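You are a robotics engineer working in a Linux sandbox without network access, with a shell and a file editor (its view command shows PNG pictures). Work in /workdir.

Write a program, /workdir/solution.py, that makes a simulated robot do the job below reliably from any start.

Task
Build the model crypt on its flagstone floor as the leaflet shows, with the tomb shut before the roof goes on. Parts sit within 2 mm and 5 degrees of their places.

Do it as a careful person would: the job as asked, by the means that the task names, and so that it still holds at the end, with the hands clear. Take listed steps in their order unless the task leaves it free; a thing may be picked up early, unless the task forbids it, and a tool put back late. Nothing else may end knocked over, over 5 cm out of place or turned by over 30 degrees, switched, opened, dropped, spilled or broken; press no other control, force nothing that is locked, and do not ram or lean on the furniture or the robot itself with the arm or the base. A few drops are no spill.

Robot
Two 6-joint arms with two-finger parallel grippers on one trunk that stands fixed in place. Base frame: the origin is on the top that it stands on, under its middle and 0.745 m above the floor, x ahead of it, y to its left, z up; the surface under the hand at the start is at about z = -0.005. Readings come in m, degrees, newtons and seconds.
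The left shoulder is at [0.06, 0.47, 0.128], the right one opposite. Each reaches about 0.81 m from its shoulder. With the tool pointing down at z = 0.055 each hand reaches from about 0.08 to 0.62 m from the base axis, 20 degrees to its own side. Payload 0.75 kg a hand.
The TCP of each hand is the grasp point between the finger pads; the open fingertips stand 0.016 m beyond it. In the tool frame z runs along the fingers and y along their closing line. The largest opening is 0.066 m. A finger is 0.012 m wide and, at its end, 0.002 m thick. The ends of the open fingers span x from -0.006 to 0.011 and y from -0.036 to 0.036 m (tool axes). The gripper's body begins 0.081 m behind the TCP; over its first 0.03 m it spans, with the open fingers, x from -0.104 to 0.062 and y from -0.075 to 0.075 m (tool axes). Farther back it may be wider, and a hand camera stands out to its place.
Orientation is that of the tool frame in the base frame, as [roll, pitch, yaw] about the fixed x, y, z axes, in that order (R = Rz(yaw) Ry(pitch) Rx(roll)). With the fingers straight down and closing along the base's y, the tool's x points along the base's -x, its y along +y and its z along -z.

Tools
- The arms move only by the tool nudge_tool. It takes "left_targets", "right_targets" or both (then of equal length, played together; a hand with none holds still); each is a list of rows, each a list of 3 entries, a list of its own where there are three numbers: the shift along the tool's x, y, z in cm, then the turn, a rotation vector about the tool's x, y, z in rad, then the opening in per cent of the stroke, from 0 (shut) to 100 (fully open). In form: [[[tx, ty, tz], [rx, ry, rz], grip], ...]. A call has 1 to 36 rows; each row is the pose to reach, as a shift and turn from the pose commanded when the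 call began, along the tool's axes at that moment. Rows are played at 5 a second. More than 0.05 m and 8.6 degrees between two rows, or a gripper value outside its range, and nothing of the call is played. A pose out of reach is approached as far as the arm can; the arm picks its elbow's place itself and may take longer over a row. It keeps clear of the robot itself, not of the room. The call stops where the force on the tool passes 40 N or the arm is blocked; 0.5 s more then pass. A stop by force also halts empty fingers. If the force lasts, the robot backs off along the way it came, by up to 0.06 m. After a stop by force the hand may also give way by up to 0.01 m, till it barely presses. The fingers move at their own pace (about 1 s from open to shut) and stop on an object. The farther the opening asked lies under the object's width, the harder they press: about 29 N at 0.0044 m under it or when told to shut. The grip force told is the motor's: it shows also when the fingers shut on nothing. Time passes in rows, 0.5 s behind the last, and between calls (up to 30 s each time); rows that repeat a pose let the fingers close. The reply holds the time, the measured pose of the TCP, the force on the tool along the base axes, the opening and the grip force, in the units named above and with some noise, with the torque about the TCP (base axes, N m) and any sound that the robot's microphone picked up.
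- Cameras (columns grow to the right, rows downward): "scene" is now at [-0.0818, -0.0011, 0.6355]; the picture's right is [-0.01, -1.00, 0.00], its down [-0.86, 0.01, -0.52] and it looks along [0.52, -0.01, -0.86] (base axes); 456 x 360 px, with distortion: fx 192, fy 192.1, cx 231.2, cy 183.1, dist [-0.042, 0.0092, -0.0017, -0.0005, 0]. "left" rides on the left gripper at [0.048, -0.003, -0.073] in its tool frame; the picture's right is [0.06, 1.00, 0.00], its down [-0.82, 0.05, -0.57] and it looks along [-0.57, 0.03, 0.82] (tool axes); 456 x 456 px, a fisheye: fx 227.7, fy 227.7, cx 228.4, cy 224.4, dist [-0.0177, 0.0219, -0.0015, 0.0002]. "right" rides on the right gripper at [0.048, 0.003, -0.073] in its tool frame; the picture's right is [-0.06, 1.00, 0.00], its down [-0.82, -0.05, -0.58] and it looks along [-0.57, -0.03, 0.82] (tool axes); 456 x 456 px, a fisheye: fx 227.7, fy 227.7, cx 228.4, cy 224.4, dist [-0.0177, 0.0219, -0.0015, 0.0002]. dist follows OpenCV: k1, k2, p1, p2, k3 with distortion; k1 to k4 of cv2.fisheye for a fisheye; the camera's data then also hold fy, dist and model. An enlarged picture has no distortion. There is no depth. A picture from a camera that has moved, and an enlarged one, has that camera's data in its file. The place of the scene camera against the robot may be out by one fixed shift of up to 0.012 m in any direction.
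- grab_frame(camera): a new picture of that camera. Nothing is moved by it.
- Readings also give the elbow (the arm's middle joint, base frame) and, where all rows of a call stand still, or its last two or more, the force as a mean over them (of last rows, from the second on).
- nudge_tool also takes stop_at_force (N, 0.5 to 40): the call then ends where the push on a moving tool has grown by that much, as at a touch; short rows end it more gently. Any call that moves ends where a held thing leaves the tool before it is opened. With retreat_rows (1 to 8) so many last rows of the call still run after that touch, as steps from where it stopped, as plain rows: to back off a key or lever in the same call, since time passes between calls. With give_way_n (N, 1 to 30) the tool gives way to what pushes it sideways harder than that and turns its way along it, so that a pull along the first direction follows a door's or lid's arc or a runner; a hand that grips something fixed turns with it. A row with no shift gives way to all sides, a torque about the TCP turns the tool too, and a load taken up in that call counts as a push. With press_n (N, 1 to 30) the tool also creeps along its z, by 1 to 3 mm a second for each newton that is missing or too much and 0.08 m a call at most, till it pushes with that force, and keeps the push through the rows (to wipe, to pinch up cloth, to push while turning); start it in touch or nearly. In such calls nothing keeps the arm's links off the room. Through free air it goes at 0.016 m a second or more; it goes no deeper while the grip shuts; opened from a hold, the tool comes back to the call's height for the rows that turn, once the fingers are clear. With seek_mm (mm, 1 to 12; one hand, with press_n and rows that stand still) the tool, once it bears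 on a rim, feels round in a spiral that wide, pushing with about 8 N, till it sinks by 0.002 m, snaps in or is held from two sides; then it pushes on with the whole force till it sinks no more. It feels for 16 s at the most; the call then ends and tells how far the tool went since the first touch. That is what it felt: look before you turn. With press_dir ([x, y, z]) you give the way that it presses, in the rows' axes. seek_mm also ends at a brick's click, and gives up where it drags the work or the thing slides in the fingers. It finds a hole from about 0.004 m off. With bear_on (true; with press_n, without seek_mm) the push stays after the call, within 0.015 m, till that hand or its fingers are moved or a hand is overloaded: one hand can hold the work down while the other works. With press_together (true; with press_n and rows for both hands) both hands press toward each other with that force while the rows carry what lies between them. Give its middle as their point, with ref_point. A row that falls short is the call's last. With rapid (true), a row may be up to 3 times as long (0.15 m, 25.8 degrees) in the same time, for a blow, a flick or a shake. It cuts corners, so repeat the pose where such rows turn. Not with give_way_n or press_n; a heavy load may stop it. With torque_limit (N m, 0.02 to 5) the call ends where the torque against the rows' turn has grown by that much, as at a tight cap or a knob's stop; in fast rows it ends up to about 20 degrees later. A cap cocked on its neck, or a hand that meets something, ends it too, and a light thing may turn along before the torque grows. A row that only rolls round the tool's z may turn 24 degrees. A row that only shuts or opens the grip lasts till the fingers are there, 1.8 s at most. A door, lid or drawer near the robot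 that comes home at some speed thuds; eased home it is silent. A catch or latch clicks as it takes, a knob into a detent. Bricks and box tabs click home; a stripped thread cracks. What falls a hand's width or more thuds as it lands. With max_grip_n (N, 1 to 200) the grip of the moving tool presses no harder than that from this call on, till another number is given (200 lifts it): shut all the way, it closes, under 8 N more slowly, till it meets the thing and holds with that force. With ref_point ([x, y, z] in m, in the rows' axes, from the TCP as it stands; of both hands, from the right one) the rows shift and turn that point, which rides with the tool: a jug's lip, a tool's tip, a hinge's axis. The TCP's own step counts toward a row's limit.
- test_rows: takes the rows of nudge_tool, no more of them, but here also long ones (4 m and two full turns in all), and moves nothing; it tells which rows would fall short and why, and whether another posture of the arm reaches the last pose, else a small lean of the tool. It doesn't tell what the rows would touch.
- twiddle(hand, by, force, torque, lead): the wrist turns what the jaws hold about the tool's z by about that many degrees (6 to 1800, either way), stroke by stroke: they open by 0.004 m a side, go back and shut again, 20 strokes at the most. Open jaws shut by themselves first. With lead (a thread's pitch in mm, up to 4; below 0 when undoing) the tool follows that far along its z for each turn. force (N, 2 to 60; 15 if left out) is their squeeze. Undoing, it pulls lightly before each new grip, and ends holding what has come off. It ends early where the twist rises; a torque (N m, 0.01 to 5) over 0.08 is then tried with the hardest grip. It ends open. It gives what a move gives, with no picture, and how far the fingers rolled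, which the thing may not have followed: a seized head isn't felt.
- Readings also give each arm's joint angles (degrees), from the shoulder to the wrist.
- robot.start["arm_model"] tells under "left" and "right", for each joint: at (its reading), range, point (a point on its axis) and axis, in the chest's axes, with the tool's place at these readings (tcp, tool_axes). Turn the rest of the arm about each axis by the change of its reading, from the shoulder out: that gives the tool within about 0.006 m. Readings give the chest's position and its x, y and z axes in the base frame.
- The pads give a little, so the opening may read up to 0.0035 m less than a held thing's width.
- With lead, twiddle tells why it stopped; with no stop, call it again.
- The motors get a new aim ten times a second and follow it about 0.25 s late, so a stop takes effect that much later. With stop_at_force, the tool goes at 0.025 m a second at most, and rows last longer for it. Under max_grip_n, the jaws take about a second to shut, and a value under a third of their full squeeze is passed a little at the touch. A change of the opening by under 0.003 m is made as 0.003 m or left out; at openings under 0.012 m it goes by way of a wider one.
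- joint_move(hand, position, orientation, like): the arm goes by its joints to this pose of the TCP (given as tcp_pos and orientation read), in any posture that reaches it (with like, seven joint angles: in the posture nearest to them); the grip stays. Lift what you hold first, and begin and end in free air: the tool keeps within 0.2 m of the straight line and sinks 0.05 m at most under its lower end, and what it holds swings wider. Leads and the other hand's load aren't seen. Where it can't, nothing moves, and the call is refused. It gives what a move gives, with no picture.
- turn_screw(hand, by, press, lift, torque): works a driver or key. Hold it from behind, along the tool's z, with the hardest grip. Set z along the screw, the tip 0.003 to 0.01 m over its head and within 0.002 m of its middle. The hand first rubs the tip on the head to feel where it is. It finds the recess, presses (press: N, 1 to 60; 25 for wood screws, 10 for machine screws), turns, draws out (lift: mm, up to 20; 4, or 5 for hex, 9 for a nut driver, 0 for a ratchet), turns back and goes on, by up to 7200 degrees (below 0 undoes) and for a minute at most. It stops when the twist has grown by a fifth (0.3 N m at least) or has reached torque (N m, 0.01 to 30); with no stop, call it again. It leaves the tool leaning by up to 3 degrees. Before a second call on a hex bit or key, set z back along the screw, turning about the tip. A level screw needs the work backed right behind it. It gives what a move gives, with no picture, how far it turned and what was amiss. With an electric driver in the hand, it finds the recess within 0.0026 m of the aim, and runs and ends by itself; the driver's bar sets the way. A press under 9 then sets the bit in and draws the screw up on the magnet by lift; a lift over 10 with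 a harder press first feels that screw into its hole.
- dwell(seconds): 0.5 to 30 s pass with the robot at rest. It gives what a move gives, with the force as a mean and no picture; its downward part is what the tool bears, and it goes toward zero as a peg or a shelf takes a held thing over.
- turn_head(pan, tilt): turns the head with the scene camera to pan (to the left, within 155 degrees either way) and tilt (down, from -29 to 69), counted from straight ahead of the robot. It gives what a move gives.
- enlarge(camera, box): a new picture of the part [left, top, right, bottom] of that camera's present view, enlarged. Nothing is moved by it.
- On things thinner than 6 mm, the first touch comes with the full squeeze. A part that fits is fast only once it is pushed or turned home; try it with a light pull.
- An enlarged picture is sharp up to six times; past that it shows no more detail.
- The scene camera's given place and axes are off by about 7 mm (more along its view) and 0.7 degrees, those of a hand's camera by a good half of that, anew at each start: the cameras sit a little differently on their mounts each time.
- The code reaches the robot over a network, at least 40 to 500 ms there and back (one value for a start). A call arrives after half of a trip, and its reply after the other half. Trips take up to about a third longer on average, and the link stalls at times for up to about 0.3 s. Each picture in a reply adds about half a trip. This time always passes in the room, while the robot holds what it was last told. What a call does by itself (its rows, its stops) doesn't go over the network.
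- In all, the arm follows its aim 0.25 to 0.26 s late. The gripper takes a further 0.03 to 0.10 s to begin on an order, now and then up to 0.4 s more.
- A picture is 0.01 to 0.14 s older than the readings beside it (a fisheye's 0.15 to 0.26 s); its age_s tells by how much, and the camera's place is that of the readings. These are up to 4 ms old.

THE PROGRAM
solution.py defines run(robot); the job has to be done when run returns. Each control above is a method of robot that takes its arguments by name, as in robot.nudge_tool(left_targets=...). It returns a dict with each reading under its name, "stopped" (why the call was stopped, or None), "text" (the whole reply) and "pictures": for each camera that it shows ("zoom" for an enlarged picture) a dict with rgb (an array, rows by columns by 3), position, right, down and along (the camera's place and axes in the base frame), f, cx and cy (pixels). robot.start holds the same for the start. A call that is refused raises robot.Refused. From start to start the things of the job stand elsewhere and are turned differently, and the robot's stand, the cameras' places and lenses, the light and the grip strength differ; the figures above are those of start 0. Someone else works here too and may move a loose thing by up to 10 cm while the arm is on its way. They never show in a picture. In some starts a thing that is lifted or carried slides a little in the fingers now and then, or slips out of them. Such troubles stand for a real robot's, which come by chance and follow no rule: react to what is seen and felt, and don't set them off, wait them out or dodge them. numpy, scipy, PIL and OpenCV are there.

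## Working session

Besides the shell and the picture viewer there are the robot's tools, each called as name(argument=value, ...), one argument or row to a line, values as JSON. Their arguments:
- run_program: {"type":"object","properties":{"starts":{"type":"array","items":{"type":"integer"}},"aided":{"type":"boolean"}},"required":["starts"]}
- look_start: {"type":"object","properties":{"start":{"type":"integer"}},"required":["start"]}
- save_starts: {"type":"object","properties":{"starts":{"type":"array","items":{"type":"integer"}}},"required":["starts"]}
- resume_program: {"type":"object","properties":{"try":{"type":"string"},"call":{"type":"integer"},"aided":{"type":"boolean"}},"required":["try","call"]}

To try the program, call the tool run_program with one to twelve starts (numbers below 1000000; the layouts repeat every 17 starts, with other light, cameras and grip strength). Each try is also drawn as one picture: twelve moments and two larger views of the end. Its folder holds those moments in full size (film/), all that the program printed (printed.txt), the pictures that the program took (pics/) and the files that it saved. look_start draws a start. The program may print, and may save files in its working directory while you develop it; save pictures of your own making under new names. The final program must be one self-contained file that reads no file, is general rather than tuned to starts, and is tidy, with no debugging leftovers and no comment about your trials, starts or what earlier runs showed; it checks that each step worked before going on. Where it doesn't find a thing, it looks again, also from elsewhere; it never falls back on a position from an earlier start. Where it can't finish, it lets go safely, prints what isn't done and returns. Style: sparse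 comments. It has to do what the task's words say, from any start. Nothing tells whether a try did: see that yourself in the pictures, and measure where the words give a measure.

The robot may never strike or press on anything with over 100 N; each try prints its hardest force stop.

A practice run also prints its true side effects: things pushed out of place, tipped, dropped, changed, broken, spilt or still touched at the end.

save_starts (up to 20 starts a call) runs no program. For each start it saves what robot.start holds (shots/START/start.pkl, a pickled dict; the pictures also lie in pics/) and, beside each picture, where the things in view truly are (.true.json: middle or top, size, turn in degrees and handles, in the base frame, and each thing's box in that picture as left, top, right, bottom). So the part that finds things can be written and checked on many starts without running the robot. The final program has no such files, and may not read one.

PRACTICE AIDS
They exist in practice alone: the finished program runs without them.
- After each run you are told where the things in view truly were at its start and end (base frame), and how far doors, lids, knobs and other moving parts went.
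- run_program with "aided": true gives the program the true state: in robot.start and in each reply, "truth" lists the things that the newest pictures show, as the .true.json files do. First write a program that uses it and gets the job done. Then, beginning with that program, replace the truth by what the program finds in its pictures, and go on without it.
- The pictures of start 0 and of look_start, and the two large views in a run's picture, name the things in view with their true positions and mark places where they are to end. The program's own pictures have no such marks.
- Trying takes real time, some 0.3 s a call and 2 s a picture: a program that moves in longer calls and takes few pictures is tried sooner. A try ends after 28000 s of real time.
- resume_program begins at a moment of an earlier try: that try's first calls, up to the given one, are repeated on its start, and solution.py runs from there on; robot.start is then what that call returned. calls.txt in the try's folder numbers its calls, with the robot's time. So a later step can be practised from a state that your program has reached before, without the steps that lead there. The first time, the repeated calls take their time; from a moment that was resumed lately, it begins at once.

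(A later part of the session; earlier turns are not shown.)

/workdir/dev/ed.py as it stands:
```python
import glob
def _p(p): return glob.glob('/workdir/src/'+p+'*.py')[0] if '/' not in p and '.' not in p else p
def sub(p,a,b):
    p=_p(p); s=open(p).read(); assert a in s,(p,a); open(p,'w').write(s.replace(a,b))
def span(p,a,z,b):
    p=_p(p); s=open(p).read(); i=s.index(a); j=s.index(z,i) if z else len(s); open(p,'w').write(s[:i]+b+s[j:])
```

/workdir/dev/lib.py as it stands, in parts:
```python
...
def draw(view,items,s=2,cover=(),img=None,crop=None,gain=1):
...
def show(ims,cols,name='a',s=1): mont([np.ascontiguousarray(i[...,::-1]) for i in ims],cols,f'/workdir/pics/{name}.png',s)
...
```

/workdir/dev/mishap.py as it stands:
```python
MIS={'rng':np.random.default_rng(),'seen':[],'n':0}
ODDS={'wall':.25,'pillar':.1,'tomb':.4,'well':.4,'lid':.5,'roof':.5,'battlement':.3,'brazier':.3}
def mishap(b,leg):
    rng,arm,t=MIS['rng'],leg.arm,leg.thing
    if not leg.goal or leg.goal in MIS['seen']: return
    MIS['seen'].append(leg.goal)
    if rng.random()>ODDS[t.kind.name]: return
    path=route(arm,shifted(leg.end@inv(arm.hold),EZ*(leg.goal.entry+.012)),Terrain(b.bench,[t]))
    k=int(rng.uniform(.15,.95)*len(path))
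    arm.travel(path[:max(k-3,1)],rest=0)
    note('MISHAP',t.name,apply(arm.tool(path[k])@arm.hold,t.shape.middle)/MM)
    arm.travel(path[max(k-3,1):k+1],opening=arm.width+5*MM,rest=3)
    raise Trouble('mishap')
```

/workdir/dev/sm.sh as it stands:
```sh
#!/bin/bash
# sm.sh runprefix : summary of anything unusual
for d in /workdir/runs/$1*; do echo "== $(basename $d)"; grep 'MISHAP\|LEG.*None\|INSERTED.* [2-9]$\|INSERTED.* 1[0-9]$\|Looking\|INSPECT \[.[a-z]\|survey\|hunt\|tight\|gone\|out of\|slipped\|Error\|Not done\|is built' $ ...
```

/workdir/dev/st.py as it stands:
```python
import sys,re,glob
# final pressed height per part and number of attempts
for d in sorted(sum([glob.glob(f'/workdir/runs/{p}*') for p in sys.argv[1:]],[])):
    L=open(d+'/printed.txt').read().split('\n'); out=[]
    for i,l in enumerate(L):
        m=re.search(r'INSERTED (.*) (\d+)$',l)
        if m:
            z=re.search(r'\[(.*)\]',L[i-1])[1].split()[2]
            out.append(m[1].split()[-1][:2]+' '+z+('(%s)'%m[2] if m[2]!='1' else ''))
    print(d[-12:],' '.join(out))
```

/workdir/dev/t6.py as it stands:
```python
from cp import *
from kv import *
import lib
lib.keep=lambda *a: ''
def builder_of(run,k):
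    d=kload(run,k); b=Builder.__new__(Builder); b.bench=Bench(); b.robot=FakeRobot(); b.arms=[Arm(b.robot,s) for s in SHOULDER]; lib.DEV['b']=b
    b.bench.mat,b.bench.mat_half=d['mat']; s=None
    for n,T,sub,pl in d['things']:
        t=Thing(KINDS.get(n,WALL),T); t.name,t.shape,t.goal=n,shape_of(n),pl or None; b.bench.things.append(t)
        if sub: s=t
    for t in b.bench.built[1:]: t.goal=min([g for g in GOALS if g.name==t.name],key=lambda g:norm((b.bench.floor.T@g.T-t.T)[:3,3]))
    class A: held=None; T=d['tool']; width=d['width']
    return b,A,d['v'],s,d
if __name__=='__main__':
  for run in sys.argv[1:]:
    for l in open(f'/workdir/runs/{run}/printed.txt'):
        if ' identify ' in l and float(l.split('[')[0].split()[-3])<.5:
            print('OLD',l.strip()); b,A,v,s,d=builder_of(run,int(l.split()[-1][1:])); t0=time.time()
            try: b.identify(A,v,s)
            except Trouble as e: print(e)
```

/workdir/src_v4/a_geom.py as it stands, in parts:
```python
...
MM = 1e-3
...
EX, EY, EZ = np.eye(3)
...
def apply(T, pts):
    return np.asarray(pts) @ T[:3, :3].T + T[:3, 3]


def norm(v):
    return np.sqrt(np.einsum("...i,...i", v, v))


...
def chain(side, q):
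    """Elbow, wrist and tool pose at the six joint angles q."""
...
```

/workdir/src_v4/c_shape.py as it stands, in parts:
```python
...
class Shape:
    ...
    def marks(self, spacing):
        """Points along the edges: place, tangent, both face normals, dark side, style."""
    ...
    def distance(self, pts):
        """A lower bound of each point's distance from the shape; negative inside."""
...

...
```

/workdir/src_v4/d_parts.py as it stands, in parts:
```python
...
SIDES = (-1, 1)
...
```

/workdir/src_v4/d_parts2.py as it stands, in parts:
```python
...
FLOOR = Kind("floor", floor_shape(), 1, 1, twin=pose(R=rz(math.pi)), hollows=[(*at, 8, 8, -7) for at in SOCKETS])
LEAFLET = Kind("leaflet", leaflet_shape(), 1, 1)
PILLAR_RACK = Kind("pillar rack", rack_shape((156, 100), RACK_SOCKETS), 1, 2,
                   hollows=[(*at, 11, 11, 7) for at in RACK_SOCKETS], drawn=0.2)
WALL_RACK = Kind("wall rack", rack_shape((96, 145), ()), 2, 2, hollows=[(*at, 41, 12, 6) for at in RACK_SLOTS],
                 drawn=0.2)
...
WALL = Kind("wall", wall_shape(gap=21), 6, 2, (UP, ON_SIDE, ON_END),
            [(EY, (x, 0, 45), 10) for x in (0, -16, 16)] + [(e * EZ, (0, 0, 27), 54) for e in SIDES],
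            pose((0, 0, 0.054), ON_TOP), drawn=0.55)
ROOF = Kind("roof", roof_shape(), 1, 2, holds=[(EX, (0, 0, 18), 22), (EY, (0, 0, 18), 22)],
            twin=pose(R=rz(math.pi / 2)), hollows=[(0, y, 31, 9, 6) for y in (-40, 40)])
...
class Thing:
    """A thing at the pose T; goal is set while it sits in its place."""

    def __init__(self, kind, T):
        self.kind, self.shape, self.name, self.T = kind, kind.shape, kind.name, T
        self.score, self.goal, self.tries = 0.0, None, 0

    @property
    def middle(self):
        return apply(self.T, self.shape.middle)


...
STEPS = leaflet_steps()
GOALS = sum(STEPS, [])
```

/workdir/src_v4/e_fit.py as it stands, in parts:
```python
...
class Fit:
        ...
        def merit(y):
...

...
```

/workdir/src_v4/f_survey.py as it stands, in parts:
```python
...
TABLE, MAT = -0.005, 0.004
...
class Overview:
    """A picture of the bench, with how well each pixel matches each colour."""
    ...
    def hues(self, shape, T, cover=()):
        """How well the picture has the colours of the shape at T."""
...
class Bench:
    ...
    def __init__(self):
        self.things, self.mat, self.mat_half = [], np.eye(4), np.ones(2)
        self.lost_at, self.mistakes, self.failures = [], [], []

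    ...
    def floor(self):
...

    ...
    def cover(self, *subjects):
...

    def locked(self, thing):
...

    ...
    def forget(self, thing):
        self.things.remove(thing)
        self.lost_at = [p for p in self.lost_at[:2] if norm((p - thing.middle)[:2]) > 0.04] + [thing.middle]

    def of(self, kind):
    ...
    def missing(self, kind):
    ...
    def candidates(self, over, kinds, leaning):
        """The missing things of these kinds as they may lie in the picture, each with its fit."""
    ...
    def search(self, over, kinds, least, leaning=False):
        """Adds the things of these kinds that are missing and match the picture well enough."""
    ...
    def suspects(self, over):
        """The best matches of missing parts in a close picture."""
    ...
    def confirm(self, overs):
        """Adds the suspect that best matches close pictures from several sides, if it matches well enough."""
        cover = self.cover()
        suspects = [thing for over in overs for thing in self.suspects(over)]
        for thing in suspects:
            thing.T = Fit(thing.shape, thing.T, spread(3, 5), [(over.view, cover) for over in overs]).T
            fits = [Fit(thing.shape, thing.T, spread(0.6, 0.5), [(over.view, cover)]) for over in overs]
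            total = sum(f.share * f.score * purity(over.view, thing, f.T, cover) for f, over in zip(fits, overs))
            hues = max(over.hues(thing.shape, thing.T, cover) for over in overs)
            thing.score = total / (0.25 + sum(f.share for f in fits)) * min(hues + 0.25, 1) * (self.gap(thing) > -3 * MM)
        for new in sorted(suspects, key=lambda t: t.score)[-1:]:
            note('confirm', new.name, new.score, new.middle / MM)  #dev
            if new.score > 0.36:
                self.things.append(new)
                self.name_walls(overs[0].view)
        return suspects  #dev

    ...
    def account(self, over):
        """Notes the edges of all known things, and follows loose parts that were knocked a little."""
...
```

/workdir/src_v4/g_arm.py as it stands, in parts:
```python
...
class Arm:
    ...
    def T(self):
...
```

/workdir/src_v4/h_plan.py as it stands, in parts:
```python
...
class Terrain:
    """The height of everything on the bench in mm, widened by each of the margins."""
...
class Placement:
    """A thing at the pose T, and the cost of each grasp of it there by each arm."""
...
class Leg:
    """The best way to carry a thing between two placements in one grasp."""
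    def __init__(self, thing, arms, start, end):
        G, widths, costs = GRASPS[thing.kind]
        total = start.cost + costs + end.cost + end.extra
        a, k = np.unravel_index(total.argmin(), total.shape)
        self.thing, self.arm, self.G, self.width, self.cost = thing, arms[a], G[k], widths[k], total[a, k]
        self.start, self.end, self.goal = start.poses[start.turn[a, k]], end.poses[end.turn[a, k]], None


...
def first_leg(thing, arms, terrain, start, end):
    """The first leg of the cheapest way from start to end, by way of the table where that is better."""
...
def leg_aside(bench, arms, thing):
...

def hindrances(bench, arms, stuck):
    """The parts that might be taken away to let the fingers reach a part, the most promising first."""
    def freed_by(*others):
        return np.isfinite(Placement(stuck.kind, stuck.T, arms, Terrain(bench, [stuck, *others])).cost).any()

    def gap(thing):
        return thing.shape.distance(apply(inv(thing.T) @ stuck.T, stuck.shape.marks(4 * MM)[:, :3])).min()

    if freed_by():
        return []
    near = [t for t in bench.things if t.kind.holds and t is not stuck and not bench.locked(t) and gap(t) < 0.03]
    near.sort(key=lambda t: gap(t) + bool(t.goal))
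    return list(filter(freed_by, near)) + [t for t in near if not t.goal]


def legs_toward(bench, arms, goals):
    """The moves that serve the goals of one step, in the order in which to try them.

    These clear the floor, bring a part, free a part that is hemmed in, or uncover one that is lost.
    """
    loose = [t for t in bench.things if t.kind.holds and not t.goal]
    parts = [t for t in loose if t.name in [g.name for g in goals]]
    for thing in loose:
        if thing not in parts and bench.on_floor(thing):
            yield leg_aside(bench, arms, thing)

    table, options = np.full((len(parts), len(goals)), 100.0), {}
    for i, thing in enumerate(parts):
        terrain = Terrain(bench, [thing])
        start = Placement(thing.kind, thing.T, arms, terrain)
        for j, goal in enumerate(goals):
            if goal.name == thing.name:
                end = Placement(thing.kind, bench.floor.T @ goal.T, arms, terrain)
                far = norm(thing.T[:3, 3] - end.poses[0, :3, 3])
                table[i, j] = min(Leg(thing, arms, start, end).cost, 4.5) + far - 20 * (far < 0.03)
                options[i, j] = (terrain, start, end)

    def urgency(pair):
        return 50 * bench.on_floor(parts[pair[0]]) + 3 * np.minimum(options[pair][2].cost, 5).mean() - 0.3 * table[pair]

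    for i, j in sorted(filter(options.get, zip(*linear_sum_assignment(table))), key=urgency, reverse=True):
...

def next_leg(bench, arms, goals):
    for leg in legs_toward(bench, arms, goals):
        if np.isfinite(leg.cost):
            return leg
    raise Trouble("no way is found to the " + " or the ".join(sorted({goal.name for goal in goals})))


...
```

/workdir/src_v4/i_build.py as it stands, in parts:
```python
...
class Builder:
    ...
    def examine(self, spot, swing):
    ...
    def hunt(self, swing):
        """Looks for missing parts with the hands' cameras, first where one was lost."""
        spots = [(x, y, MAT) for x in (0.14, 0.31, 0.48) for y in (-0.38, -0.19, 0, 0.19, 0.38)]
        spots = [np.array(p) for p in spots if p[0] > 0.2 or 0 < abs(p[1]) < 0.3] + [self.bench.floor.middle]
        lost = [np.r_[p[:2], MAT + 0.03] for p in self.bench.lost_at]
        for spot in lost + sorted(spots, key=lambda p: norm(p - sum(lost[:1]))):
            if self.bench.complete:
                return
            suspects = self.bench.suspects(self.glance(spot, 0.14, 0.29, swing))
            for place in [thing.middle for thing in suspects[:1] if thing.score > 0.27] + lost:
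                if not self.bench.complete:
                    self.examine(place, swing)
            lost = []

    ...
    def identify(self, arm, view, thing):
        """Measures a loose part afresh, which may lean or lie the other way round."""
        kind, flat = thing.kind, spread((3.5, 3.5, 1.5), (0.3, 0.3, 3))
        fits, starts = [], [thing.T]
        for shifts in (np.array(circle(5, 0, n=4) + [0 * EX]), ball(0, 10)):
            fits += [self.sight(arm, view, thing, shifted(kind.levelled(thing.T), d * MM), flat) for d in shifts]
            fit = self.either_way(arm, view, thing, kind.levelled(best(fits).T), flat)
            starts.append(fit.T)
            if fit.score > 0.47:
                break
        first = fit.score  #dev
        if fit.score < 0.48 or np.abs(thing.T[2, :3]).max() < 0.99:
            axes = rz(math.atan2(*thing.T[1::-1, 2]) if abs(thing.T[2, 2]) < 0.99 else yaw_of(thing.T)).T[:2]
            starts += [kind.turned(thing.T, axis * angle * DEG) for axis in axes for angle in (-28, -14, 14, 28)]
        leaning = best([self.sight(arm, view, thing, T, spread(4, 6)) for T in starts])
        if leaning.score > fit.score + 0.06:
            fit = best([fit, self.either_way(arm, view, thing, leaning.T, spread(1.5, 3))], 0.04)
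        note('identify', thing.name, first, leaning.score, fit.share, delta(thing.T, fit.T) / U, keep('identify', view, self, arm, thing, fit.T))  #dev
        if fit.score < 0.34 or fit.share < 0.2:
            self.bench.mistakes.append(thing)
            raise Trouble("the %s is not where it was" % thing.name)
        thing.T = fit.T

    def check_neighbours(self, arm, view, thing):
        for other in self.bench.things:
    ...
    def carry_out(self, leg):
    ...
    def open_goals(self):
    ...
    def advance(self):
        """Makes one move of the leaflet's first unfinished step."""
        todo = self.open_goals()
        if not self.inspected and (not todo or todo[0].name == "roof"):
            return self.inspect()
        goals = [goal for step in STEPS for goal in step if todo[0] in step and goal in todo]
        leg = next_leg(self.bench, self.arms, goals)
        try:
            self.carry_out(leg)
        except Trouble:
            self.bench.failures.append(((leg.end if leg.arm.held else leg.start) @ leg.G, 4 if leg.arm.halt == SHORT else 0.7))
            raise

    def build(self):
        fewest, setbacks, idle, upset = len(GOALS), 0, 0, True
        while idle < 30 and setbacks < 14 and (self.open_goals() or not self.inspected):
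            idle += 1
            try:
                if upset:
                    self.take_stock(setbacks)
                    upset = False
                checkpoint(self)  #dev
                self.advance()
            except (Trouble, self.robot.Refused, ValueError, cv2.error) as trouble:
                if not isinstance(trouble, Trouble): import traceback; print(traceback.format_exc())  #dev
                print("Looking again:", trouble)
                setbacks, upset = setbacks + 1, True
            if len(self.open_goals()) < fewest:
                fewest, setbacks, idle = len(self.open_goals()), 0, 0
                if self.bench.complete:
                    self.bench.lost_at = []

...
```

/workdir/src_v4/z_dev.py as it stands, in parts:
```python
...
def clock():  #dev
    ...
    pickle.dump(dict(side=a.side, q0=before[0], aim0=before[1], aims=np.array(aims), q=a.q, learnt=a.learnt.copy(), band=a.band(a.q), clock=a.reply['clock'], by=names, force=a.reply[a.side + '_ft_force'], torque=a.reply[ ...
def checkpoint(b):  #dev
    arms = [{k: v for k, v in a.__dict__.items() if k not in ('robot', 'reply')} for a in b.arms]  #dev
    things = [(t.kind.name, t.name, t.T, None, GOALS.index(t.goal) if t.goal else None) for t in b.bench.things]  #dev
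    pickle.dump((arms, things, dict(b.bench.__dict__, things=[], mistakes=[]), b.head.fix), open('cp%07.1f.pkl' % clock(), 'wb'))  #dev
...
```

View /workdir/pics/a.png

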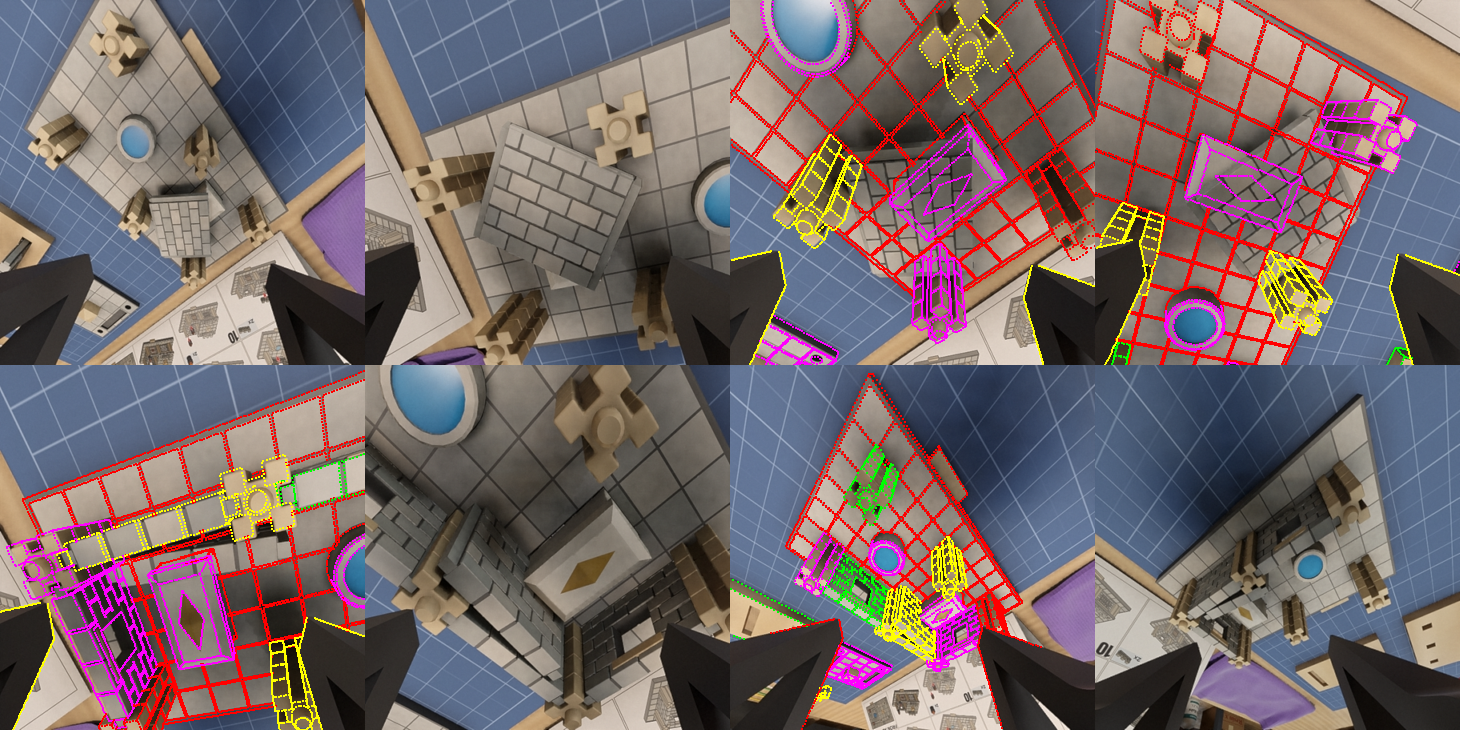

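```bash
cd /workdir/dev && cat > e3.py <<'E'
from ed import *
span('h_','def hindrances','def next_leg','''def hindrances(bench, arms, stuck):
    """The parts that might be taken away to let the fingers reach a part, the most promising first."""
    def freed_by(others):
        return np.isfinite(Placement(stuck.kind, stuck.T, arms, Terrain(bench, [stuck, *others])).cost).any()

    def gap(thing):
        return thing.shape.distance(apply(inv(thing.T) @ stuck.T, stuck.shape.marks(4 * MM)[:, :3])).min()

    if not freed_by([]):
        near = [t for t in bench.things if t.kind.holds and t is not stuck and not bench.locked(t) and gap(t) < 0.03]
        near = sorted(near, key=lambda t: gap(t) + bool(t.goal))[:7]
        for count in (1, 2, 3):
            yield from itertools.chain(*filter(freed_by, itertools.combinations(near, count)))
        yield from near


def legs_toward(bench, arms, goals, loose):
    """Matches loose parts to the goals, and gives the first move for each, the most urgent first."""
    parts = [t for t in loose if t.name in [goal.name for goal in goals]]
    table, options = np.full((len(parts), len(goals)), 100.0), {}
    for i, thing in enumerate(parts):
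        terrain = Terrain(bench, [thing])
        start = Placement(thing.kind, thing.T, arms, terrain)
        for j, goal in enumerate(goals):
            if goal.name == thing.name:
                end = Placement(thing.kind, bench.floor.T @ goal.T, arms, terrain)
                far = norm(thing.T[:3, 3] - end.poses[0, :3, 3])
                table[i, j] = min(Leg(thing, arms, start, end).cost, 4.5) + far - 20 * (far < 0.03)
                options[i, j] = (terrain, start, end)

    def urgency(pair):
        return 10 * np.minimum(options[pair][2].cost, 5).mean() - table[pair]

    for i, j in sorted(filter(options.get, zip(*linear_sum_assignment(table))), key=urgency, reverse=True):
        leg, direct = first_leg(parts[i], arms, *options[i, j])
        leg.goal = goals[j] if direct else None
        yield leg


def legs_freeing(bench, arms, parts):
    for stuck in parts:
        for thing in hindrances(bench, arms, stuck):
            leg = leg_aside(bench, arms, thing)
            leg.frees = stuck
            yield leg


def useful_legs(bench, arms, goals):
    """Moves that clear the floor, bring a part to one of the goals, free such a part, or uncover a lost one."""
    names, later = [goal.name for goal in goals], GOALS[GOALS.index(goals[-1]):]
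    loose = [t for t in bench.things if t.kind.holds and not t.goal]
    strays, parts = list(filter(bench.on_floor, loose)), [t for t in loose if t.name in names]
    yield from legs_toward(bench, arms, goals, strays)
    yield from (leg_aside(bench, arms, thing) for thing in strays)
    yield from legs_freeing(bench, arms, strays)
    yield from legs_toward(bench, arms, goals, parts)
    yield from legs_freeing(bench, arms, parts)
    bench.mistakes += parts
    for lost, thing in itertools.product(bench.lost, loose + [t for t in bench.things if t.goal in later]):
        near = norm((thing.middle - lost.middle)[:2]) < (0.05 if thing.goal else 0.075)
        if near and lost.name in names and not parts and not bench.locked(thing):
            yield leg_aside(bench, arms, thing)


''')
sub('h_','for leg in legs_toward(bench, arms, goals):','for leg in useful_legs(bench, arms, goals):')
sub('h_','''        self.start, self.end, self.goal = start.poses[start.turn[a, k]], end.poses[end.turn[a, k]], None
''','''        self.start, self.end = start.poses[start.turn[a, k]], end.poses[end.turn[a, k]]
        self.goal = self.frees = None
''')
sub('f_','self.lost_at, self.mistakes','self.lost, self.mistakes')
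sub('f_','''        self.lost_at = [p for p in self.lost_at[:2] if norm((p - thing.middle)[:2]) > 0.04] + [thing.middle]
''','''        self.lost = [t for t in self.lost[:2] if norm((t.middle - thing.middle)[:2]) > 0.04] + [thing]
''')
sub('f_','''        suspects = [thing for over in overs for thing in self.suspects(over)]
''','''        suspects = [thing for over in overs for thing in self.suspects(over)]
        suspects += [Thing(t.kind, t.T) for t in self.lost if self.missing(t.kind)]
''')
sub('f_','''            if new.score > 0.36:
''','''            if new.score > 0.36:
                new.certain = True
''')
sub('/workdir/src/d_parts2.py','self.score, self.goal, self.tries = 0.0, None, 0','self.score, self.goal, self.tries, self.certain = 0.0, None, 0, False')
sub('/workdir/src/d_parts2.py','"""A thing at the pose T; goal is set while it sits in its place."""','"""A thing at the pose T. goal is set while it sits in its place; certain, once it was seen from close by."""')
sub('/workdir/src/d_parts2.py','[(e * EZ, (0, 0, 27), 54) for e in SIDES]','[(e * EZ, (x, 0, 27), 54) for x in (0, -14, 14) for e in SIDES]')
sub('i_','''        thing.T = fit.T

    def check_neigh''','''        thing.T, thing.certain = fit.T, True

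    def check_neigh''')
sub('i_','lost = [np.r_[p[:2], MAT + 0.03] for p in self.bench.lost_at]','lost = [np.r_[t.middle[:2], MAT + 0.03] for t in self.bench.lost if self.bench.missing(t.kind)]')
sub('i_','self.bench.lost_at = []','self.bench.lost = []')
sub('i_','''        try:
            self.carry_out(leg)''','''        if leg.frees and not leg.frees.certain:
            self.bench.forget(leg.frees)
            self.bench.mistakes.append(leg.frees)
            return self.examine(leg.frees.middle, 0)
        try:
            self.carry_out(leg)''')
sub('z_','def checkpoint(b):  #dev\n','def checkpoint(b):  #dev\n    assert clock() - b.robot.start["clock"] < 2300  #dev\n')
E
python3 e3.py; cat > q.py <<'E'
from t6 import *
for k in (81,126):
    b,A,v,s,d=builder_of('036_start120',k); B=b.bench
    for i in range(9):
        todo=b.open_goals(); goals=[g for st in STEPS for g in st if todo[0] in st and g in todo]; t0=time.time()
        leg=next_leg(B,b.arms,goals)
        print(k,leg.thing.name,(leg.thing.middle/MM).round(),bool(leg.goal),leg.frees and leg.frees.name,round(leg.cost,1),'%.0fs'%(time.time()-t0))
        leg.thing.T,leg.thing.goal=leg.end,leg.goal
E
python3 q.py; awk '$1>=535 && $1<=665' ../runs/036_start134/printed.txt | grep -v "crypt\|side\|hover\|lower" | cut -c1-130 | head -30
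```

```text
81 pillar [411.  -6.  48.] False plain wall 4.6 11s
81 plain wall [451.  13.  51.] False None 6.4 6s
81 pillar [126. 204.   5.] True None 0.7 0s
81 plain wall [ 293. -174.   38.] True None 1.3 0s
81 window wall [ 342. -174.   37.] True None 0.5 0s
81 window wall [426. 255.  36.] True None 2.2 0s
81 plain wall [250. -60.   9.] False None 9.1 4s
81 plain wall [ 74. 140.  28.] True None 2.9 0s
81 barred wall [378. 257.  38.] True None 0.3 0s
126 lid [455.  30.  39.] False plain wall 8.7 14s
126 window wall [371.  -4.  47.] False plain wall 2.9 35s
126 window wall [494.  28.  46.] False plain wall 4.1 36s
126 tomb [455.  30.  26.] False plain wall 6.3 19s
126 well [374.  37.  27.] False plain wall 3.9 26s
126 tomb [238. 128.  14.] True None 4.4 21s
126 tomb [454.  31.  26.] False plain wall 6.9 16s
126 tomb [238. 128.  14.] True None 4.4 20s
126 tomb [454.  31.  26.] False plain wall 6.9 16s
538 identify pillar 0.60 0.62 1.00 [-0.9 -0.8 -1.3 0.3 1.4 0.6] k48
545   down 1 0.59 [-0.3 -0.0 0.2 0.0 0.2 0.1] [-1.0 0.2 0.3 -0.1 0.1 -0.1]
547   grip 19.10 [0.6 -0.3 0.2 0.2 -0.1 -0.1]
547 route is tight 31.23 30
558   hold 0.56 [56.3 56.4 56.5] 0.99 [1.0 -0.5 -0.7 0.4 0.5 -0.3] k49 k50
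564   hold 0.56 [56.0 56.3 56.3] 0.98 [-0.3 -0.0 0.1 0.1 -0.2 0.1] k51 k52
564   seat 5.63 5.57 [-0.2 0.2 5.6 -0.1 -0.3 0.1]
566   hold 0.58 [57.5 57.5 57.4] 0.93 [0.1 0.3 -0.1 -0.6 -0.1 0.1] k53 k54
566   seat 0.27 0.16 [-0.5 -0.1 0.2 -0.1 -0.6 0.3]
569 INSERTED pillar 1
574   seated pillar 0.55 0.55 0.95 [0.2 0.4 1.0] 0.52
574 LEG right pillar to [0.0 40.0 0.0] 0.03 [0.6 0.3]
586 identify pillar 0.45 0.45 1.00 [-0.8 -0.3 -0.6 0.4 -0.4 1.0] k56
594   down 0 0.40 [-0.2 0.9 0.5 0.2 0.1 0.1] [0.2 -0.0 0.5 -0.1 -0.0 0.2]
596   grip 19.10 [-0.9 0.4 0.0 -0.2 -0.2 0.0]
599   hold 0.42 [41.8 41.8 41.8] 1.00 [-0.3 0.5 0.2 -0.7 0.0 -0.1] k57 k58
609   hold 0.46 [45.9 45.9 46.0] 0.99 [1.0 -0.4 -0.9 0.5 0.5 0.3] k59 k60
609   seat 3.15 2.99 [-0.4 -0.6 3.0 -0.5 -0.4 -0.2]
612   hold 0.45 [44.9 44.9 44.9] 0.99 [0.2 -0.1 -0.1 0.2 0.3 -0.0] k61 k62
612   seat 0.31 0.20 [-0.0 -0.0 0.2 -0.4 -0.3 -0.1]
614 INSERTED pillar 1
620   seated pillar 0.42 0.42 0.99 [0.1 0.0 0.7] 0.03
620 LEG right pillar to [-80.0 -40.0 0.0] 0.96 [31.0 60.0]
626 identify pillar 0.44 0.44 1.00 [48.6 -27.9 -0.7 1.4 -1.0 179.4] k64
626 LEG left pillar to [-80.0 -40.0 0.0] 0.74 [39.9 49.8]
644 identify pillar 0.66 0.67 1.00 [-0.9 -2.1 1.0 -0.5 -0.2 0.5] k65
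648   down 0 0.65 [-0.3 0.2 0.2 0.0 -0.2 -0.1] [-1.0 0.4 -0.4 -0.3 0.3 0.4]
650   grip 18.90 [0.9 -0.3 0.1 0.1 0.3 0.7]
664 recheck floor 0.62 [0.6 0.0 0.7 -0.1 -0.0 -0.0]
664 survey k66 {} []
```

```bash
cd /workdir/dev && python3 - <<'E'
from ed import *
sub('h_','''        near = [t for t in bench.things if t.kind.holds and t is not stuck and not bench.locked(t) and gap(t) < 0.03]
        near = sorted(near, key=lambda t: gap(t) + bool(t.goal))[:7]
''','''        movable = [t for t in bench.things if t.kind.holds and t is not stuck and t.tries < 3 and not bench.locked(t)]
        near = sorted((t for t in movable if gap(t) < 0.03), key=lambda t: gap(t) + bool(t.goal))[:7]
''')
E
python3 st.py 025 027 036; awk '$1>=1365 && $1<=1430' ../runs/036_start134/printed.txt | grep -v "crypt\|side" | cut -c1-130 | head -50
```

```text
025_start107 to -0.5 we 0.1 li 0.7 pi -0.4 pi 0.2 pi -0.7 pi -0.2 pi -0.4 pi 0.2 wa 0.2 wa -0.6 wa 0.0 wa -0.0 wa -0.4 wa -0.1 ro -1.1 ba -0.4 ba 0.2 br 0.5 br 1.3(3)
025_start110 to -0.1 we 0.5(2) li 0.1 pi -0.7 pi -0.3(7) pi 0.1 pi -0.6(3) pi -0.3 pi -0.3 wa 0.2 wa -0.7 wa 0.2 wa -0.3(2) wa -1.0 wa -0.2 ro -0.9 ba -0.8 ba 0.4(2) br 0.9 br 1.6
025_start111 to 0.5 we 0.6 li 0.9 pi -0.2 pi 0.2 pi -0.2(2) pi -0.2 pi 0.1 pi -0.1 wa -0.1 wa 0.1 wa -0.4 wa 0.1 wa -0.5 wa -0.6 ro -0.1(2) ba 0.8 ba 1.0 br 1.6 br 1.2
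025_start113 to 0.2 we 0.6 li 0.5 pi -0.3 pi -0.0 pi -0.4(2) pi 0.1 pi 0.2 pi 0.2 wa 0.1 wa 0.0(2) wa 0.1 wa 0.4 wa -0.5 wa -0.2 ro -0.7 ba 1.5 ba 0.2 br 0.9 br 1.2
025_start117 to 0.1 we 0.3 li 0.6 pi -0.1(2) pi 0.5 pi 0.2 pi 0.2 pi 0.4 pi 0.1 wa 0.4 wa 0.1 wa -0.1 wa 0.3 wa -0.2 wa -0.0 ro -1.1 ba -0.0 ba 0.4 br 1.0 br 0.3
025_start118 to -0.7 we 0.4 li 0.4 pi -0.3 pi 0.2 pi 0.4 pi -0.0 pi 0.4 pi 0.1 wa -0.1 wa -0.1(2) wa 0.5 wa -0.1 wa -0.4 wa 0.5 ro -0.6 ba 0.5 ba 0.4 br 0.4 br 0.8
027_start119 to -0.6 we -0.1
027_start123 to -0.0 we 0.1 li 0.4 pi -0.3 pi -0.6(2) pi -0.2 pi -0.1 pi 0.3 pi -0.1 wa 0.4 wa -0.1 wa -0.3 wa 0.4 wa -0.4 wa -0.2(2)
027_start128 to -0.2 we -0.2
027_start130 to -0.2 we 0.3 li 1.1 pi 0.1 pi -0.0 pi -0.3 pi -0.2(2) pi -0.2 pi -0.3 wa -0.3 wa -0.1 wa -0.2 wa -0.0 wa 0.0 wa -0.3 ro -1.5 ba -0.0(2) ba -0.8 br 0.9 br 0.6
036_start120 to -0.3 we 0.6 li -0.0 pi 0.2 pi 0.2 pi -0.6 pi 0.5 pi 0.1(3) pi 0.3 wa -0.2(2) wa 0.2 wa 0.2
036_start132 we 0.3 to 0.2 li 0.9 pi -0.4 pi -0.6 pi -0.5 pi 0.2 pi 0.2(2) pi -0.3(2) wa 0.1 wa 0.1 wa 0.6 wa -0.3 wa -0.3 wa -0.2 ro -1.3 ba -0.6(3) ba 0.3 br 0.9 br 0.8
036_start134 to -0.2 we 0.1 li 1.3 pi -0.1 pi 0.5 pi -0.1 pi 0.5 pi 0.0 pi -0.0 wa 0.0 wa 0.4 wa -1.7 wa 0.5(2) wa 0.2 wa -0.1 ro -1.1 ba 1.0(4) ba 0.2 br 1.4 br 0.3
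1366 identify battlement 0.59 0.64 1.00 [-0.6 -0.8 0.4 0.1 -0.9 -0.2] k173
1371   hover 1 [-0.2 0.2 1.6] [0.0 -0.0 -0.8 -0.0 -0.0 -0.1]
1373   down 1 0.59 [0.3 0.3 -0.1 0.4 0.0 -0.1] [0.9 0.6 0.5 -0.1 -0.0 -0.2]
1375   grip 55.00 [-0.9 0.0 0.3 0.4 0.2 0.1]
1386   hold 0.55 [55.3 55.5 55.4] 0.95 [1.4 -0.1 2.8 0.1 4.5 0.2] k174 k175
1386   seated roof 0.68 0.68 0.41 [1.3 0.1 0.4] 0.03
1392   hover 2 [-0.9 0.0 0.1] [0.4 -0.8 -0.1 0.1 -0.0 0.1]
1393   hold 0.57 [56.9 56.7 56.7] 0.94 [-0.1 -0.3 0.1 0.8 -0.2 0.4] k176 k177
1393   seat 4.50 3.81 [-1.4 -1.3 3.9 0.5 -1.3 0.0]
1396   hold 0.53 [52.5 52.4 52.5] 0.95 [0.6 0.1 0.0 -0.2 1.4 0.1] k178 k179
1396   seated roof 0.70 0.70 0.50 [1.3 0.1 0.3] 0.02
1400   hover 2 [-0.2 0.5 0.7] [0.8 -1.5 0.2 -0.0 0.1 -0.0]
1401   hold 0.49 [49.4 49.7 42.9] 0.93 [-1.0 -0.1 -0.1 0.4 -2.6 -0.1] k180 k181
1401   seat 4.66 4.05 [-0.6 -0.1 4.5 3.0 -1.0 0.4]
1404   hold 0.48 [48.4 48.7 48.7] 0.94 [0.5 0.0 0.1 0.1 1.2 0.2] k182 k183
1404   seated roof 0.68 0.68 0.48 [1.3 0.1 0.4] 0.15
1411   hover 3 [0.1 -0.2 2.1] [0.7 -0.2 1.3 0.1 0.0 -0.1]
1412   hold 0.53 [53.5 53.3 53.5] 0.95 [0.5 0.1 0.1 -0.3 1.4 -0.1] k184 k185
1412   seat 4.58 4.45 [0.6 -0.9 4.3 -1.0 0.2 -0.0]
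1415   hold 0.54 [46.5 47.9 53.9] 0.92 [-4.3 -0.1 -0.9 0.3 -10.5 -0.1] k186 k187
1415   seated roof 0.66 0.66 0.47 [1.3 0.1 0.6] 0.05
1422   hover 3 [0.7 0.2 2.2] [0.4 0.1 -0.9 0.2 -0.0 0.0]
1423   hold 0.66 [62.8 66.0 39.9] 0.94 [2.5 0.0 0.6 0.2 5.7 0.1] k188 k189
1423   seat 1.22 0.47 [0.5 1.1 -0.4 -4.9 0.3 0.1]
1426   lower -3.50 [0.7 1.3 1.0 0.1 -0.7 -0.2]
1426 INSERTED battlement 4
```

```bash
cd /workdir && cat src/*.py dev/mishap.py > solution.py && python3 -c "import solution"
```

```text
(no output)
```

run_program(
  starts=[121,122,124,125],
)

```text
start 121: the program ran to its end; ended at 281 s after 128 calls; force stops 0; side effects: none; picture: runs/037_start121/film.png
truly, at the start (base frame, m): crypt floor middle [0.414, -0.023, 0.012], turned -8.0 degrees; crypt pillar middle [0.139, 0.236, 0.005], turned -72.0 degrees; crypt pillar middle [0.199, 0.13, 0.039], turned 177.0 degrees; crypt pillar middle [0.301, 0.094, 0.039], turned -28.0 degrees; crypt pillar middle [0.213, 0.045, 0.039], turned -125.0 degrees; crypt pillar middle [0.322, 0.113, 0.014], turned -109.0 degrees; crypt pillar middle [0.239, 0.147, 0.039], turned -15.0 degrees; plain wall middle [0.464, 0.24, 0.037], turned -85.0 degrees; window wall middle [0.374, -0.2, 0.037], turned -85.0 degrees; window wall middle [0.414, 0.236, 0.037], turned -85.0 degrees; plain wall middle [0.324, -0.204, 0.037], turned -85.0 degrees; barred wall middle [0.364, 0.231, 0.037], turned -85.0 degrees; door wall middle [0.274, -0.209, 0.037], turned -85.0 degrees; stone tomb middle [0.312, 0.362, 0.014], turned -85.0 degrees; tomb lid middle [0.413, 0.373, 0.013], turned -37.0 degrees; stone well middle [0.093, 0.272, 0.006], turned 106.0 degrees
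truly, at the end (base frame, m): crypt floor middle [0.414, -0.023, 0.012], turned -8.0 degrees; crypt pillar middle [0.139, 0.236, 0.005], turned -72.0 degrees; crypt pillar middle [0.199, 0.13, 0.039], turned 177.0 degrees; crypt pillar middle [0.301, 0.094, 0.039], turned -28.0 degrees; crypt pillar middle [0.213, 0.045, 0.039], turned -125.0 degrees; crypt pillar middle [0.322, 0.113, 0.014], turned -109.0 degrees; crypt pillar middle [0.239, 0.147, 0.039], turned -15.0 degrees; plain wall middle [0.464, 0.24, 0.037], turned -85.0 degrees; window wall middle [0.374, -0.2, 0.037], turned -85.0 degrees; window wall middle [0.414, 0.236, 0.037], turned -85.0 degrees; plain wall middle [0.324, -0.204, 0.037], turned -85.0 degrees; barred wall middle [0.364, 0.231, 0.037], turned -85.0 degrees; door wall middle [0.274, -0.209, 0.037], turned -85.0 degrees; stone tomb middle [0.375, -0.012, 0.026], turned 172.0 degrees; tomb lid middle [0.413, 0.373, 0.013], turned -37.0 degrees; stone well middle [0.101, 0.259, 0.011], turned -157.0 degrees
 "solution.py", line 2298, in build
    checkpoint(self)  #dev
    ~~~~~~~~~~^^^^^^
  File "solution.py", line 2348, in checkpoint
    pickle.dump((arms, things, dict(b.bench.__dict__, things=[], mistakes=[]), b.head.fix), open('cp%07.1f.pkl' % clock(), 'wb'))  #dev
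    ~~~~~~~~~~~^^^^^^^^^^^^^^^^^^^^^^^^^^^^^^^^^^^^^^^^^^^^^^^^^^^^^^^^^^^^^^^^^^^^^^^^^^^^^^^^^^^^^^^^^^^^^^^^^^^^^^^^^^^^^^^^^^
_pickle.PicklingError: Can't pickle <class '<run_path>.Thing'>: import of module '<run_path>' failed

start 122: the program ran to its end; ended at 169 s after 95 calls; force stops 0; side effects: none; picture: runs/037_start122/film.png
truly, at the start (base frame, m): crypt floor middle [0.438, -0.018, 0.007], turned -85.0 degrees; crypt pillar middle [0.283, -0.037, 0.035], turned -118.0 degrees; crypt pillar middle [0.277, -0.13, 0.035], turned -135.0 degrees; crypt pillar middle [0.32, -0.129, 0.035], turned 108.0 degrees; crypt pillar middle [0.151, -0.066, 0.0], turned -66.0 degrees; crypt pillar middle [0.236, 0.116, 0.035], turned 105.0 degrees; crypt pillar middle [0.316, 0.017, 0.035], turned -157.0 degrees; plain wall middle [0.463, 0.203, 0.032], turned -86.0 degrees; window wall middle [0.365, -0.235, 0.032], turned -86.0 degrees; window wall middle [0.414, 0.2, 0.032], turned -86.0 degrees; plain wall middle [0.315, -0.239, 0.032], turned -86.0 degrees; barred wall middle [0.364, 0.196, 0.032], turned -86.0 degrees; door wall middle [0.265, -0.242, 0.032], turned -86.0 degrees; stone tomb middle [0.303, 0.374, 0.009], turned -94.0 degrees; tomb lid middle [0.334, 0.311, 0.009], turned 157.0 degrees; stone well middle [0.14, 0.356, 0.001], turned 67.0 degrees
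truly, at the end (base frame, m): crypt floor middle [0.438, -0.018, 0.007], turned -85.0 degrees; crypt pillar middle [0.283, -0.037, 0.035], turned -118.0 degrees; crypt pillar middle [0.277, -0.13, 0.035], turned -135.0 degrees; crypt pillar middle [0.32, -0.129, 0.035], turned 108.0 degrees; crypt pillar middle [0.151, -0.066, 0.0], turned -66.0 degrees; crypt pillar middle [0.236, 0.116, 0.035], turned 105.0 degrees; crypt pillar middle [0.316, 0.017, 0.035], turned -157.0 degrees; plain wall middle [0.463, 0.203, 0.032], turned -86.0 degrees; window wall middle [0.365, -0.235, 0.032], turned -86.0 degrees; window wall middle [0.414, 0.2, 0.032], turned -86.0 degrees; plain wall middle [0.315, -0.239, 0.032], turned -86.0 degrees; barred wall middle [0.364, 0.196, 0.032], turned -86.0 degrees; door wall middle [0.265, -0.242, 0.032], turned -86.0 degrees; stone tomb middle [0.444, 0.107, 0.009], turned 93.0 degrees; tomb lid middle [0.334, 0.311, 0.009], turned 157.0 degrees; stone well middle [0.14, 0.356, 0.001], turned 67.0 degrees
 "solution.py", line 2298, in build
    checkpoint(self)  #dev
    ~~~~~~~~~~^^^^^^
  File "solution.py", line 2348, in checkpoint
    pickle.dump((arms, things, dict(b.bench.__dict__, things=[], mistakes=[]), b.head.fix), open('cp%07.1f.pkl' % clock(), 'wb'))  #dev
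    ~~~~~~~~~~~^^^^^^^^^^^^^^^^^^^^^^^^^^^^^^^^^^^^^^^^^^^^^^^^^^^^^^^^^^^^^^^^^^^^^^^^^^^^^^^^^^^^^^^^^^^^^^^^^^^^^^^^^^^^^^^^^^
_pickle.PicklingError: Can't pickle <class '<run_path>.Thing'>: import of module '<run_path>' failed

start 124: the program ran to its end; ended at 460 s after 250 calls; force stops 0; side effects: none; picture: runs/037_start124/film.png
truly, at the start (base frame, m): crypt floor middle [0.406, -0.002, 0.016], turned -94.0 degrees; crypt pillar middle [0.24, 0.271, 0.05], turned -91.0 degrees; crypt pillar middle [0.206, 0.062, 0.043], turned -177.0 degrees; crypt pillar middle [0.23, 0.121, 0.043], turned -7.0 degrees; crypt pillar middle [0.141, 0.236, 0.009], turned 80.0 degrees; crypt pillar middle [0.296, 0.121, 0.043], turned -138.0 degrees; crypt pillar middle [0.277, 0.068, 0.043], turned -173.0 degrees; plain wall middle [0.476, 0.197, 0.041], turned -91.0 degrees; window wall middle [0.342, -0.232, 0.041], turned -91.0 degrees; window wall middle [0.426, 0.197, 0.041], turned -91.0 degrees; plain wall middle [0.292, -0.232, 0.041], turned -91.0 degrees; barred wall middle [0.376, 0.197, 0.041], turned -91.0 degrees; door wall middle [0.242, -0.231, 0.041], turned -91.0 degrees; stone tomb middle [0.338, 0.333, 0.018], turned -91.0 degrees; tomb lid middle [0.443, 0.363, 0.018], turned -48.0 degrees; stone well middle [0.269, 0.381, 0.019], turned 175.0 degrees
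truly, at the end (base frame, m): crypt floor middle [0.406, -0.001, 0.016], turned -94.0 degrees; crypt pillar middle [0.375, 0.08, 0.051], turned -93.0 degrees; crypt pillar middle [0.26, 0.027, 0.043], turned -178.0 degrees; crypt pillar middle [0.23, 0.121, 0.043], turned -7.0 degrees; crypt pillar middle [0.451, -0.004, 0.051], turned -3.0 degrees; crypt pillar middle [0.456, 0.075, 0.051], turned -94.0 degrees; crypt pillar middle [0.445, -0.084, 0.051], turned 176.0 degrees; plain wall middle [0.476, 0.197, 0.041], turned -91.0 degrees; window wall middle [0.342, -0.232, 0.041], turned -91.0 degrees; window wall middle [0.426, 0.197, 0.041], turned -91.0 degrees; plain wall middle [0.292, -0.232, 0.041], turned -91.0 degrees; barred wall middle [0.376, 0.197, 0.041], turned -91.0 degrees; door wall middle [0.242, -0.231, 0.041], turned -91.0 degrees; stone tomb middle [0.413, 0.038, 0.03], turned -94.0 degrees; tomb lid middle [0.413, 0.038, 0.044], turned -94.0 degrees; stone well middle [0.408, -0.042, 0.031], turned -138.0 degrees
 "solution.py", line 2298, in build
    checkpoint(self)  #dev
    ~~~~~~~~~~^^^^^^
  File "solution.py", line 2348, in checkpoint
    pickle.dump((arms, things, dict(b.bench.__dict__, things=[], mistakes=[]), b.head.fix), open('cp%07.1f.pkl' % clock(), 'wb'))  #dev
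    ~~~~~~~~~~~^^^^^^^^^^^^^^^^^^^^^^^^^^^^^^^^^^^^^^^^^^^^^^^^^^^^^^^^^^^^^^^^^^^^^^^^^^^^^^^^^^^^^^^^^^^^^^^^^^^^^^^^^^^^^^^^^^
_pickle.PicklingError: Can't pickle <class '<run_path>.Thing'>: import of module '<run_path>' failed

start 125: the program ran to its end; ended at 211 s after 93 calls; force stops 0; side effects: none; picture: runs/037_start125/film.png
truly, at the start (base frame, m): crypt floor middle [0.335, -0.003, 0.015], turned -88.0 degrees; crypt pillar middle [0.29, 0.14, 0.042], turned -105.0 degrees; crypt pillar middle [0.233, 0.129, 0.042], turned -73.0 degrees; crypt pillar middle [0.228, -0.045, 0.042], turned -143.0 degrees; crypt pillar middle [0.157, 0.238, 0.008], turned 49.0 degrees; crypt pillar middle [0.226, 0.042, 0.042], turned -40.0 degrees; crypt pillar middle [0.143, -0.142, 0.008], turned -80.0 degrees; plain wall middle [0.468, 0.216, 0.04], turned -88.0 degrees; window wall middle [0.351, -0.217, 0.04], turned -88.0 degrees; window wall middle [0.418, 0.215, 0.04], turned -88.0 degrees; plain wall middle [0.301, -0.219, 0.04], turned -88.0 degrees; barred wall middle [0.368, 0.213, 0.04], turned -88.0 degrees; door wall middle [0.251, -0.22, 0.04], turned -88.0 degrees; stone tomb middle [0.321, 0.378, 0.017], turned 121.0 degrees; tomb lid middle [0.51, 0.338, 0.016], turned 158.0 degrees; stone well middle [0.149, 0.015, 0.009], turned -48.0 degrees
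truly, at the end (base frame, m): crypt floor middle [0.335, -0.003, 0.015], turned -88.0 degrees; crypt pillar middle [0.29, 0.14, 0.042], turned -105.0 degrees; crypt pillar middle [0.233, 0.129, 0.042], turned -73.0 degrees; crypt pillar middle [0.228, -0.045, 0.042], turned -143.0 degrees; crypt pillar middle [0.157, 0.238, 0.008], turned 49.0 degrees; crypt pillar middle [0.226, 0.042, 0.042], turned -40.0 degrees; crypt pillar middle [0.143, -0.142, 0.008], turned -80.0 degrees; plain wall middle [0.468, 0.216, 0.04], turned -88.0 degrees; window wall middle [0.351, -0.217, 0.04], turned -88.0 degrees; window wall middle [0.418, 0.215, 0.04], turned -88.0 degrees; plain wall middle [0.301, -0.219, 0.04], turned -88.0 degrees; barred wall middle [0.368, 0.213, 0.04], turned -88.0 degrees; door wall middle [0.251, -0.22, 0.04], turned -88.0 degrees; stone tomb middle [0.339, 0.037, 0.029], turned 92.0 degrees; tomb lid middle [0.51, 0.338, 0.016], turned 158.0 degrees; stone well middle [0.337, -0.043, 0.032], turned -38.0 degrees
 "solution.py", line 2298, in build
    checkpoint(self)  #dev
    ~~~~~~~~~~^^^^^^
  File "solution.py", line 2348, in checkpoint
    pickle.dump((arms, things, dict(b.bench.__dict__, things=[], mistakes=[]), b.head.fix), open('cp%07.1f.pkl' % clock(), 'wb'))  #dev
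    ~~~~~~~~~~~^^^^^^^^^^^^^^^^^^^^^^^^^^^^^^^^^^^^^^^^^^^^^^^^^^^^^^^^^^^^^^^^^^^^^^^^^^^^^^^^^^^^^^^^^^^^^^^^^^^^^^^^^^^^^^^^^^
_pickle.PicklingError: Can't pickle <class '<run_path>.Thing'>: import of module '<run_path>' failed
```

```bash
cd /workdir; bash dev/sm.sh 037 | grep -v "mishap\|slipped out" | cut -c1-110
```

```text
== 037_start121
15 survey k1 {'pillar': 1} []
250 MISHAP well [115.9 261.3 83.3]
262 survey k15 {} []
_pickle.PicklingError: Can't pickle <class '<run_path>.Thing'>: import of module '<run_path>' failed
== 037_start122
14 survey k1 {} []
136 MISHAP tomb [447.1 110.1 99.6]
147 survey k3 {} []
_pickle.PicklingError: Can't pickle <class '<run_path>.Thing'>: import of module '<run_path>' failed
== 037_start124
15 survey k1 {'wall rack': 1} []
344 INSERTED pillar 2
420 MISHAP pillar [293.2 -2.9 78.7]
433 survey k57 {} []
_pickle.PicklingError: Can't pickle <class '<run_path>.Thing'>: import of module '<run_path>' failed
== 037_start125
15 survey k1 {} []
175 MISHAP well [355.2 -37.3 60.7]
189 survey k9 {} []
_pickle.PicklingError: Can't pickle <class '<run_path>.Thing'>: import of module '<run_path>' failed
```

```bash
cd /workdir/dev && sed -i 's/things=\[\], mistakes=\[\])/things=[], mistakes=[], lost=[])/' ../src/z_dev.py && cat > q.py <<'E'
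from t6 import *
b,A,v,s,d=builder_of('037_start124',1); B=b.bench; o=Overview(v)
print([t.T[:3,3] for t in B.of(WALL_RACK)])
B.things=[t for t in B.things if t.kind in(FLOOR,LEAFLET)]; B.account(o); B.search(o,[WALL,ROOF,PILLAR_RACK],.42)
C=B.candidates(o,[WALL_RACK],False)
for t,f in C: t.score=o.merit(t,f,B.cover())
C.sort(key=lambda c:-c[0].score)
for t,f in C[:9]: print(t.T[:3,3]/MM,round(f.score,2),round(f.share,2),round(o.hues(t.shape,t.T,B.cover()),2),round(t.score,2))
show([draw(v,[(t.shape,t.T) for t,f in C[:6]],1)[100:700,300:1700]],1)
E
rm -f ../pics/a.png; python3 q.py
```

```text
[array([0.42, 0.2 , 0.  ])]
[419.69 200.55   4.47] 0.81 0.96 0.81 0.62
[419.69 200.55   4.47] 0.81 0.96 0.81 0.62
[ 279.13 -228.75    4.14] 0.74 0.86 0.56 0.4
[ 279.13 -228.75    4.14] 0.74 0.86 0.56 0.4
[ 279.13 -228.75    4.14] 0.74 0.86 0.56 0.4
[ 258.35 -228.85    3.5 ] 0.56 0.96 0.72 0.39
[ 258.35 -228.85    3.5 ] 0.56 0.96 0.72 0.39
[391.18 201.48   5.05] 0.54 0.97 0.45 0.17
[391.14 201.47   5.08] 0.55 0.97 0.44 0.17
```

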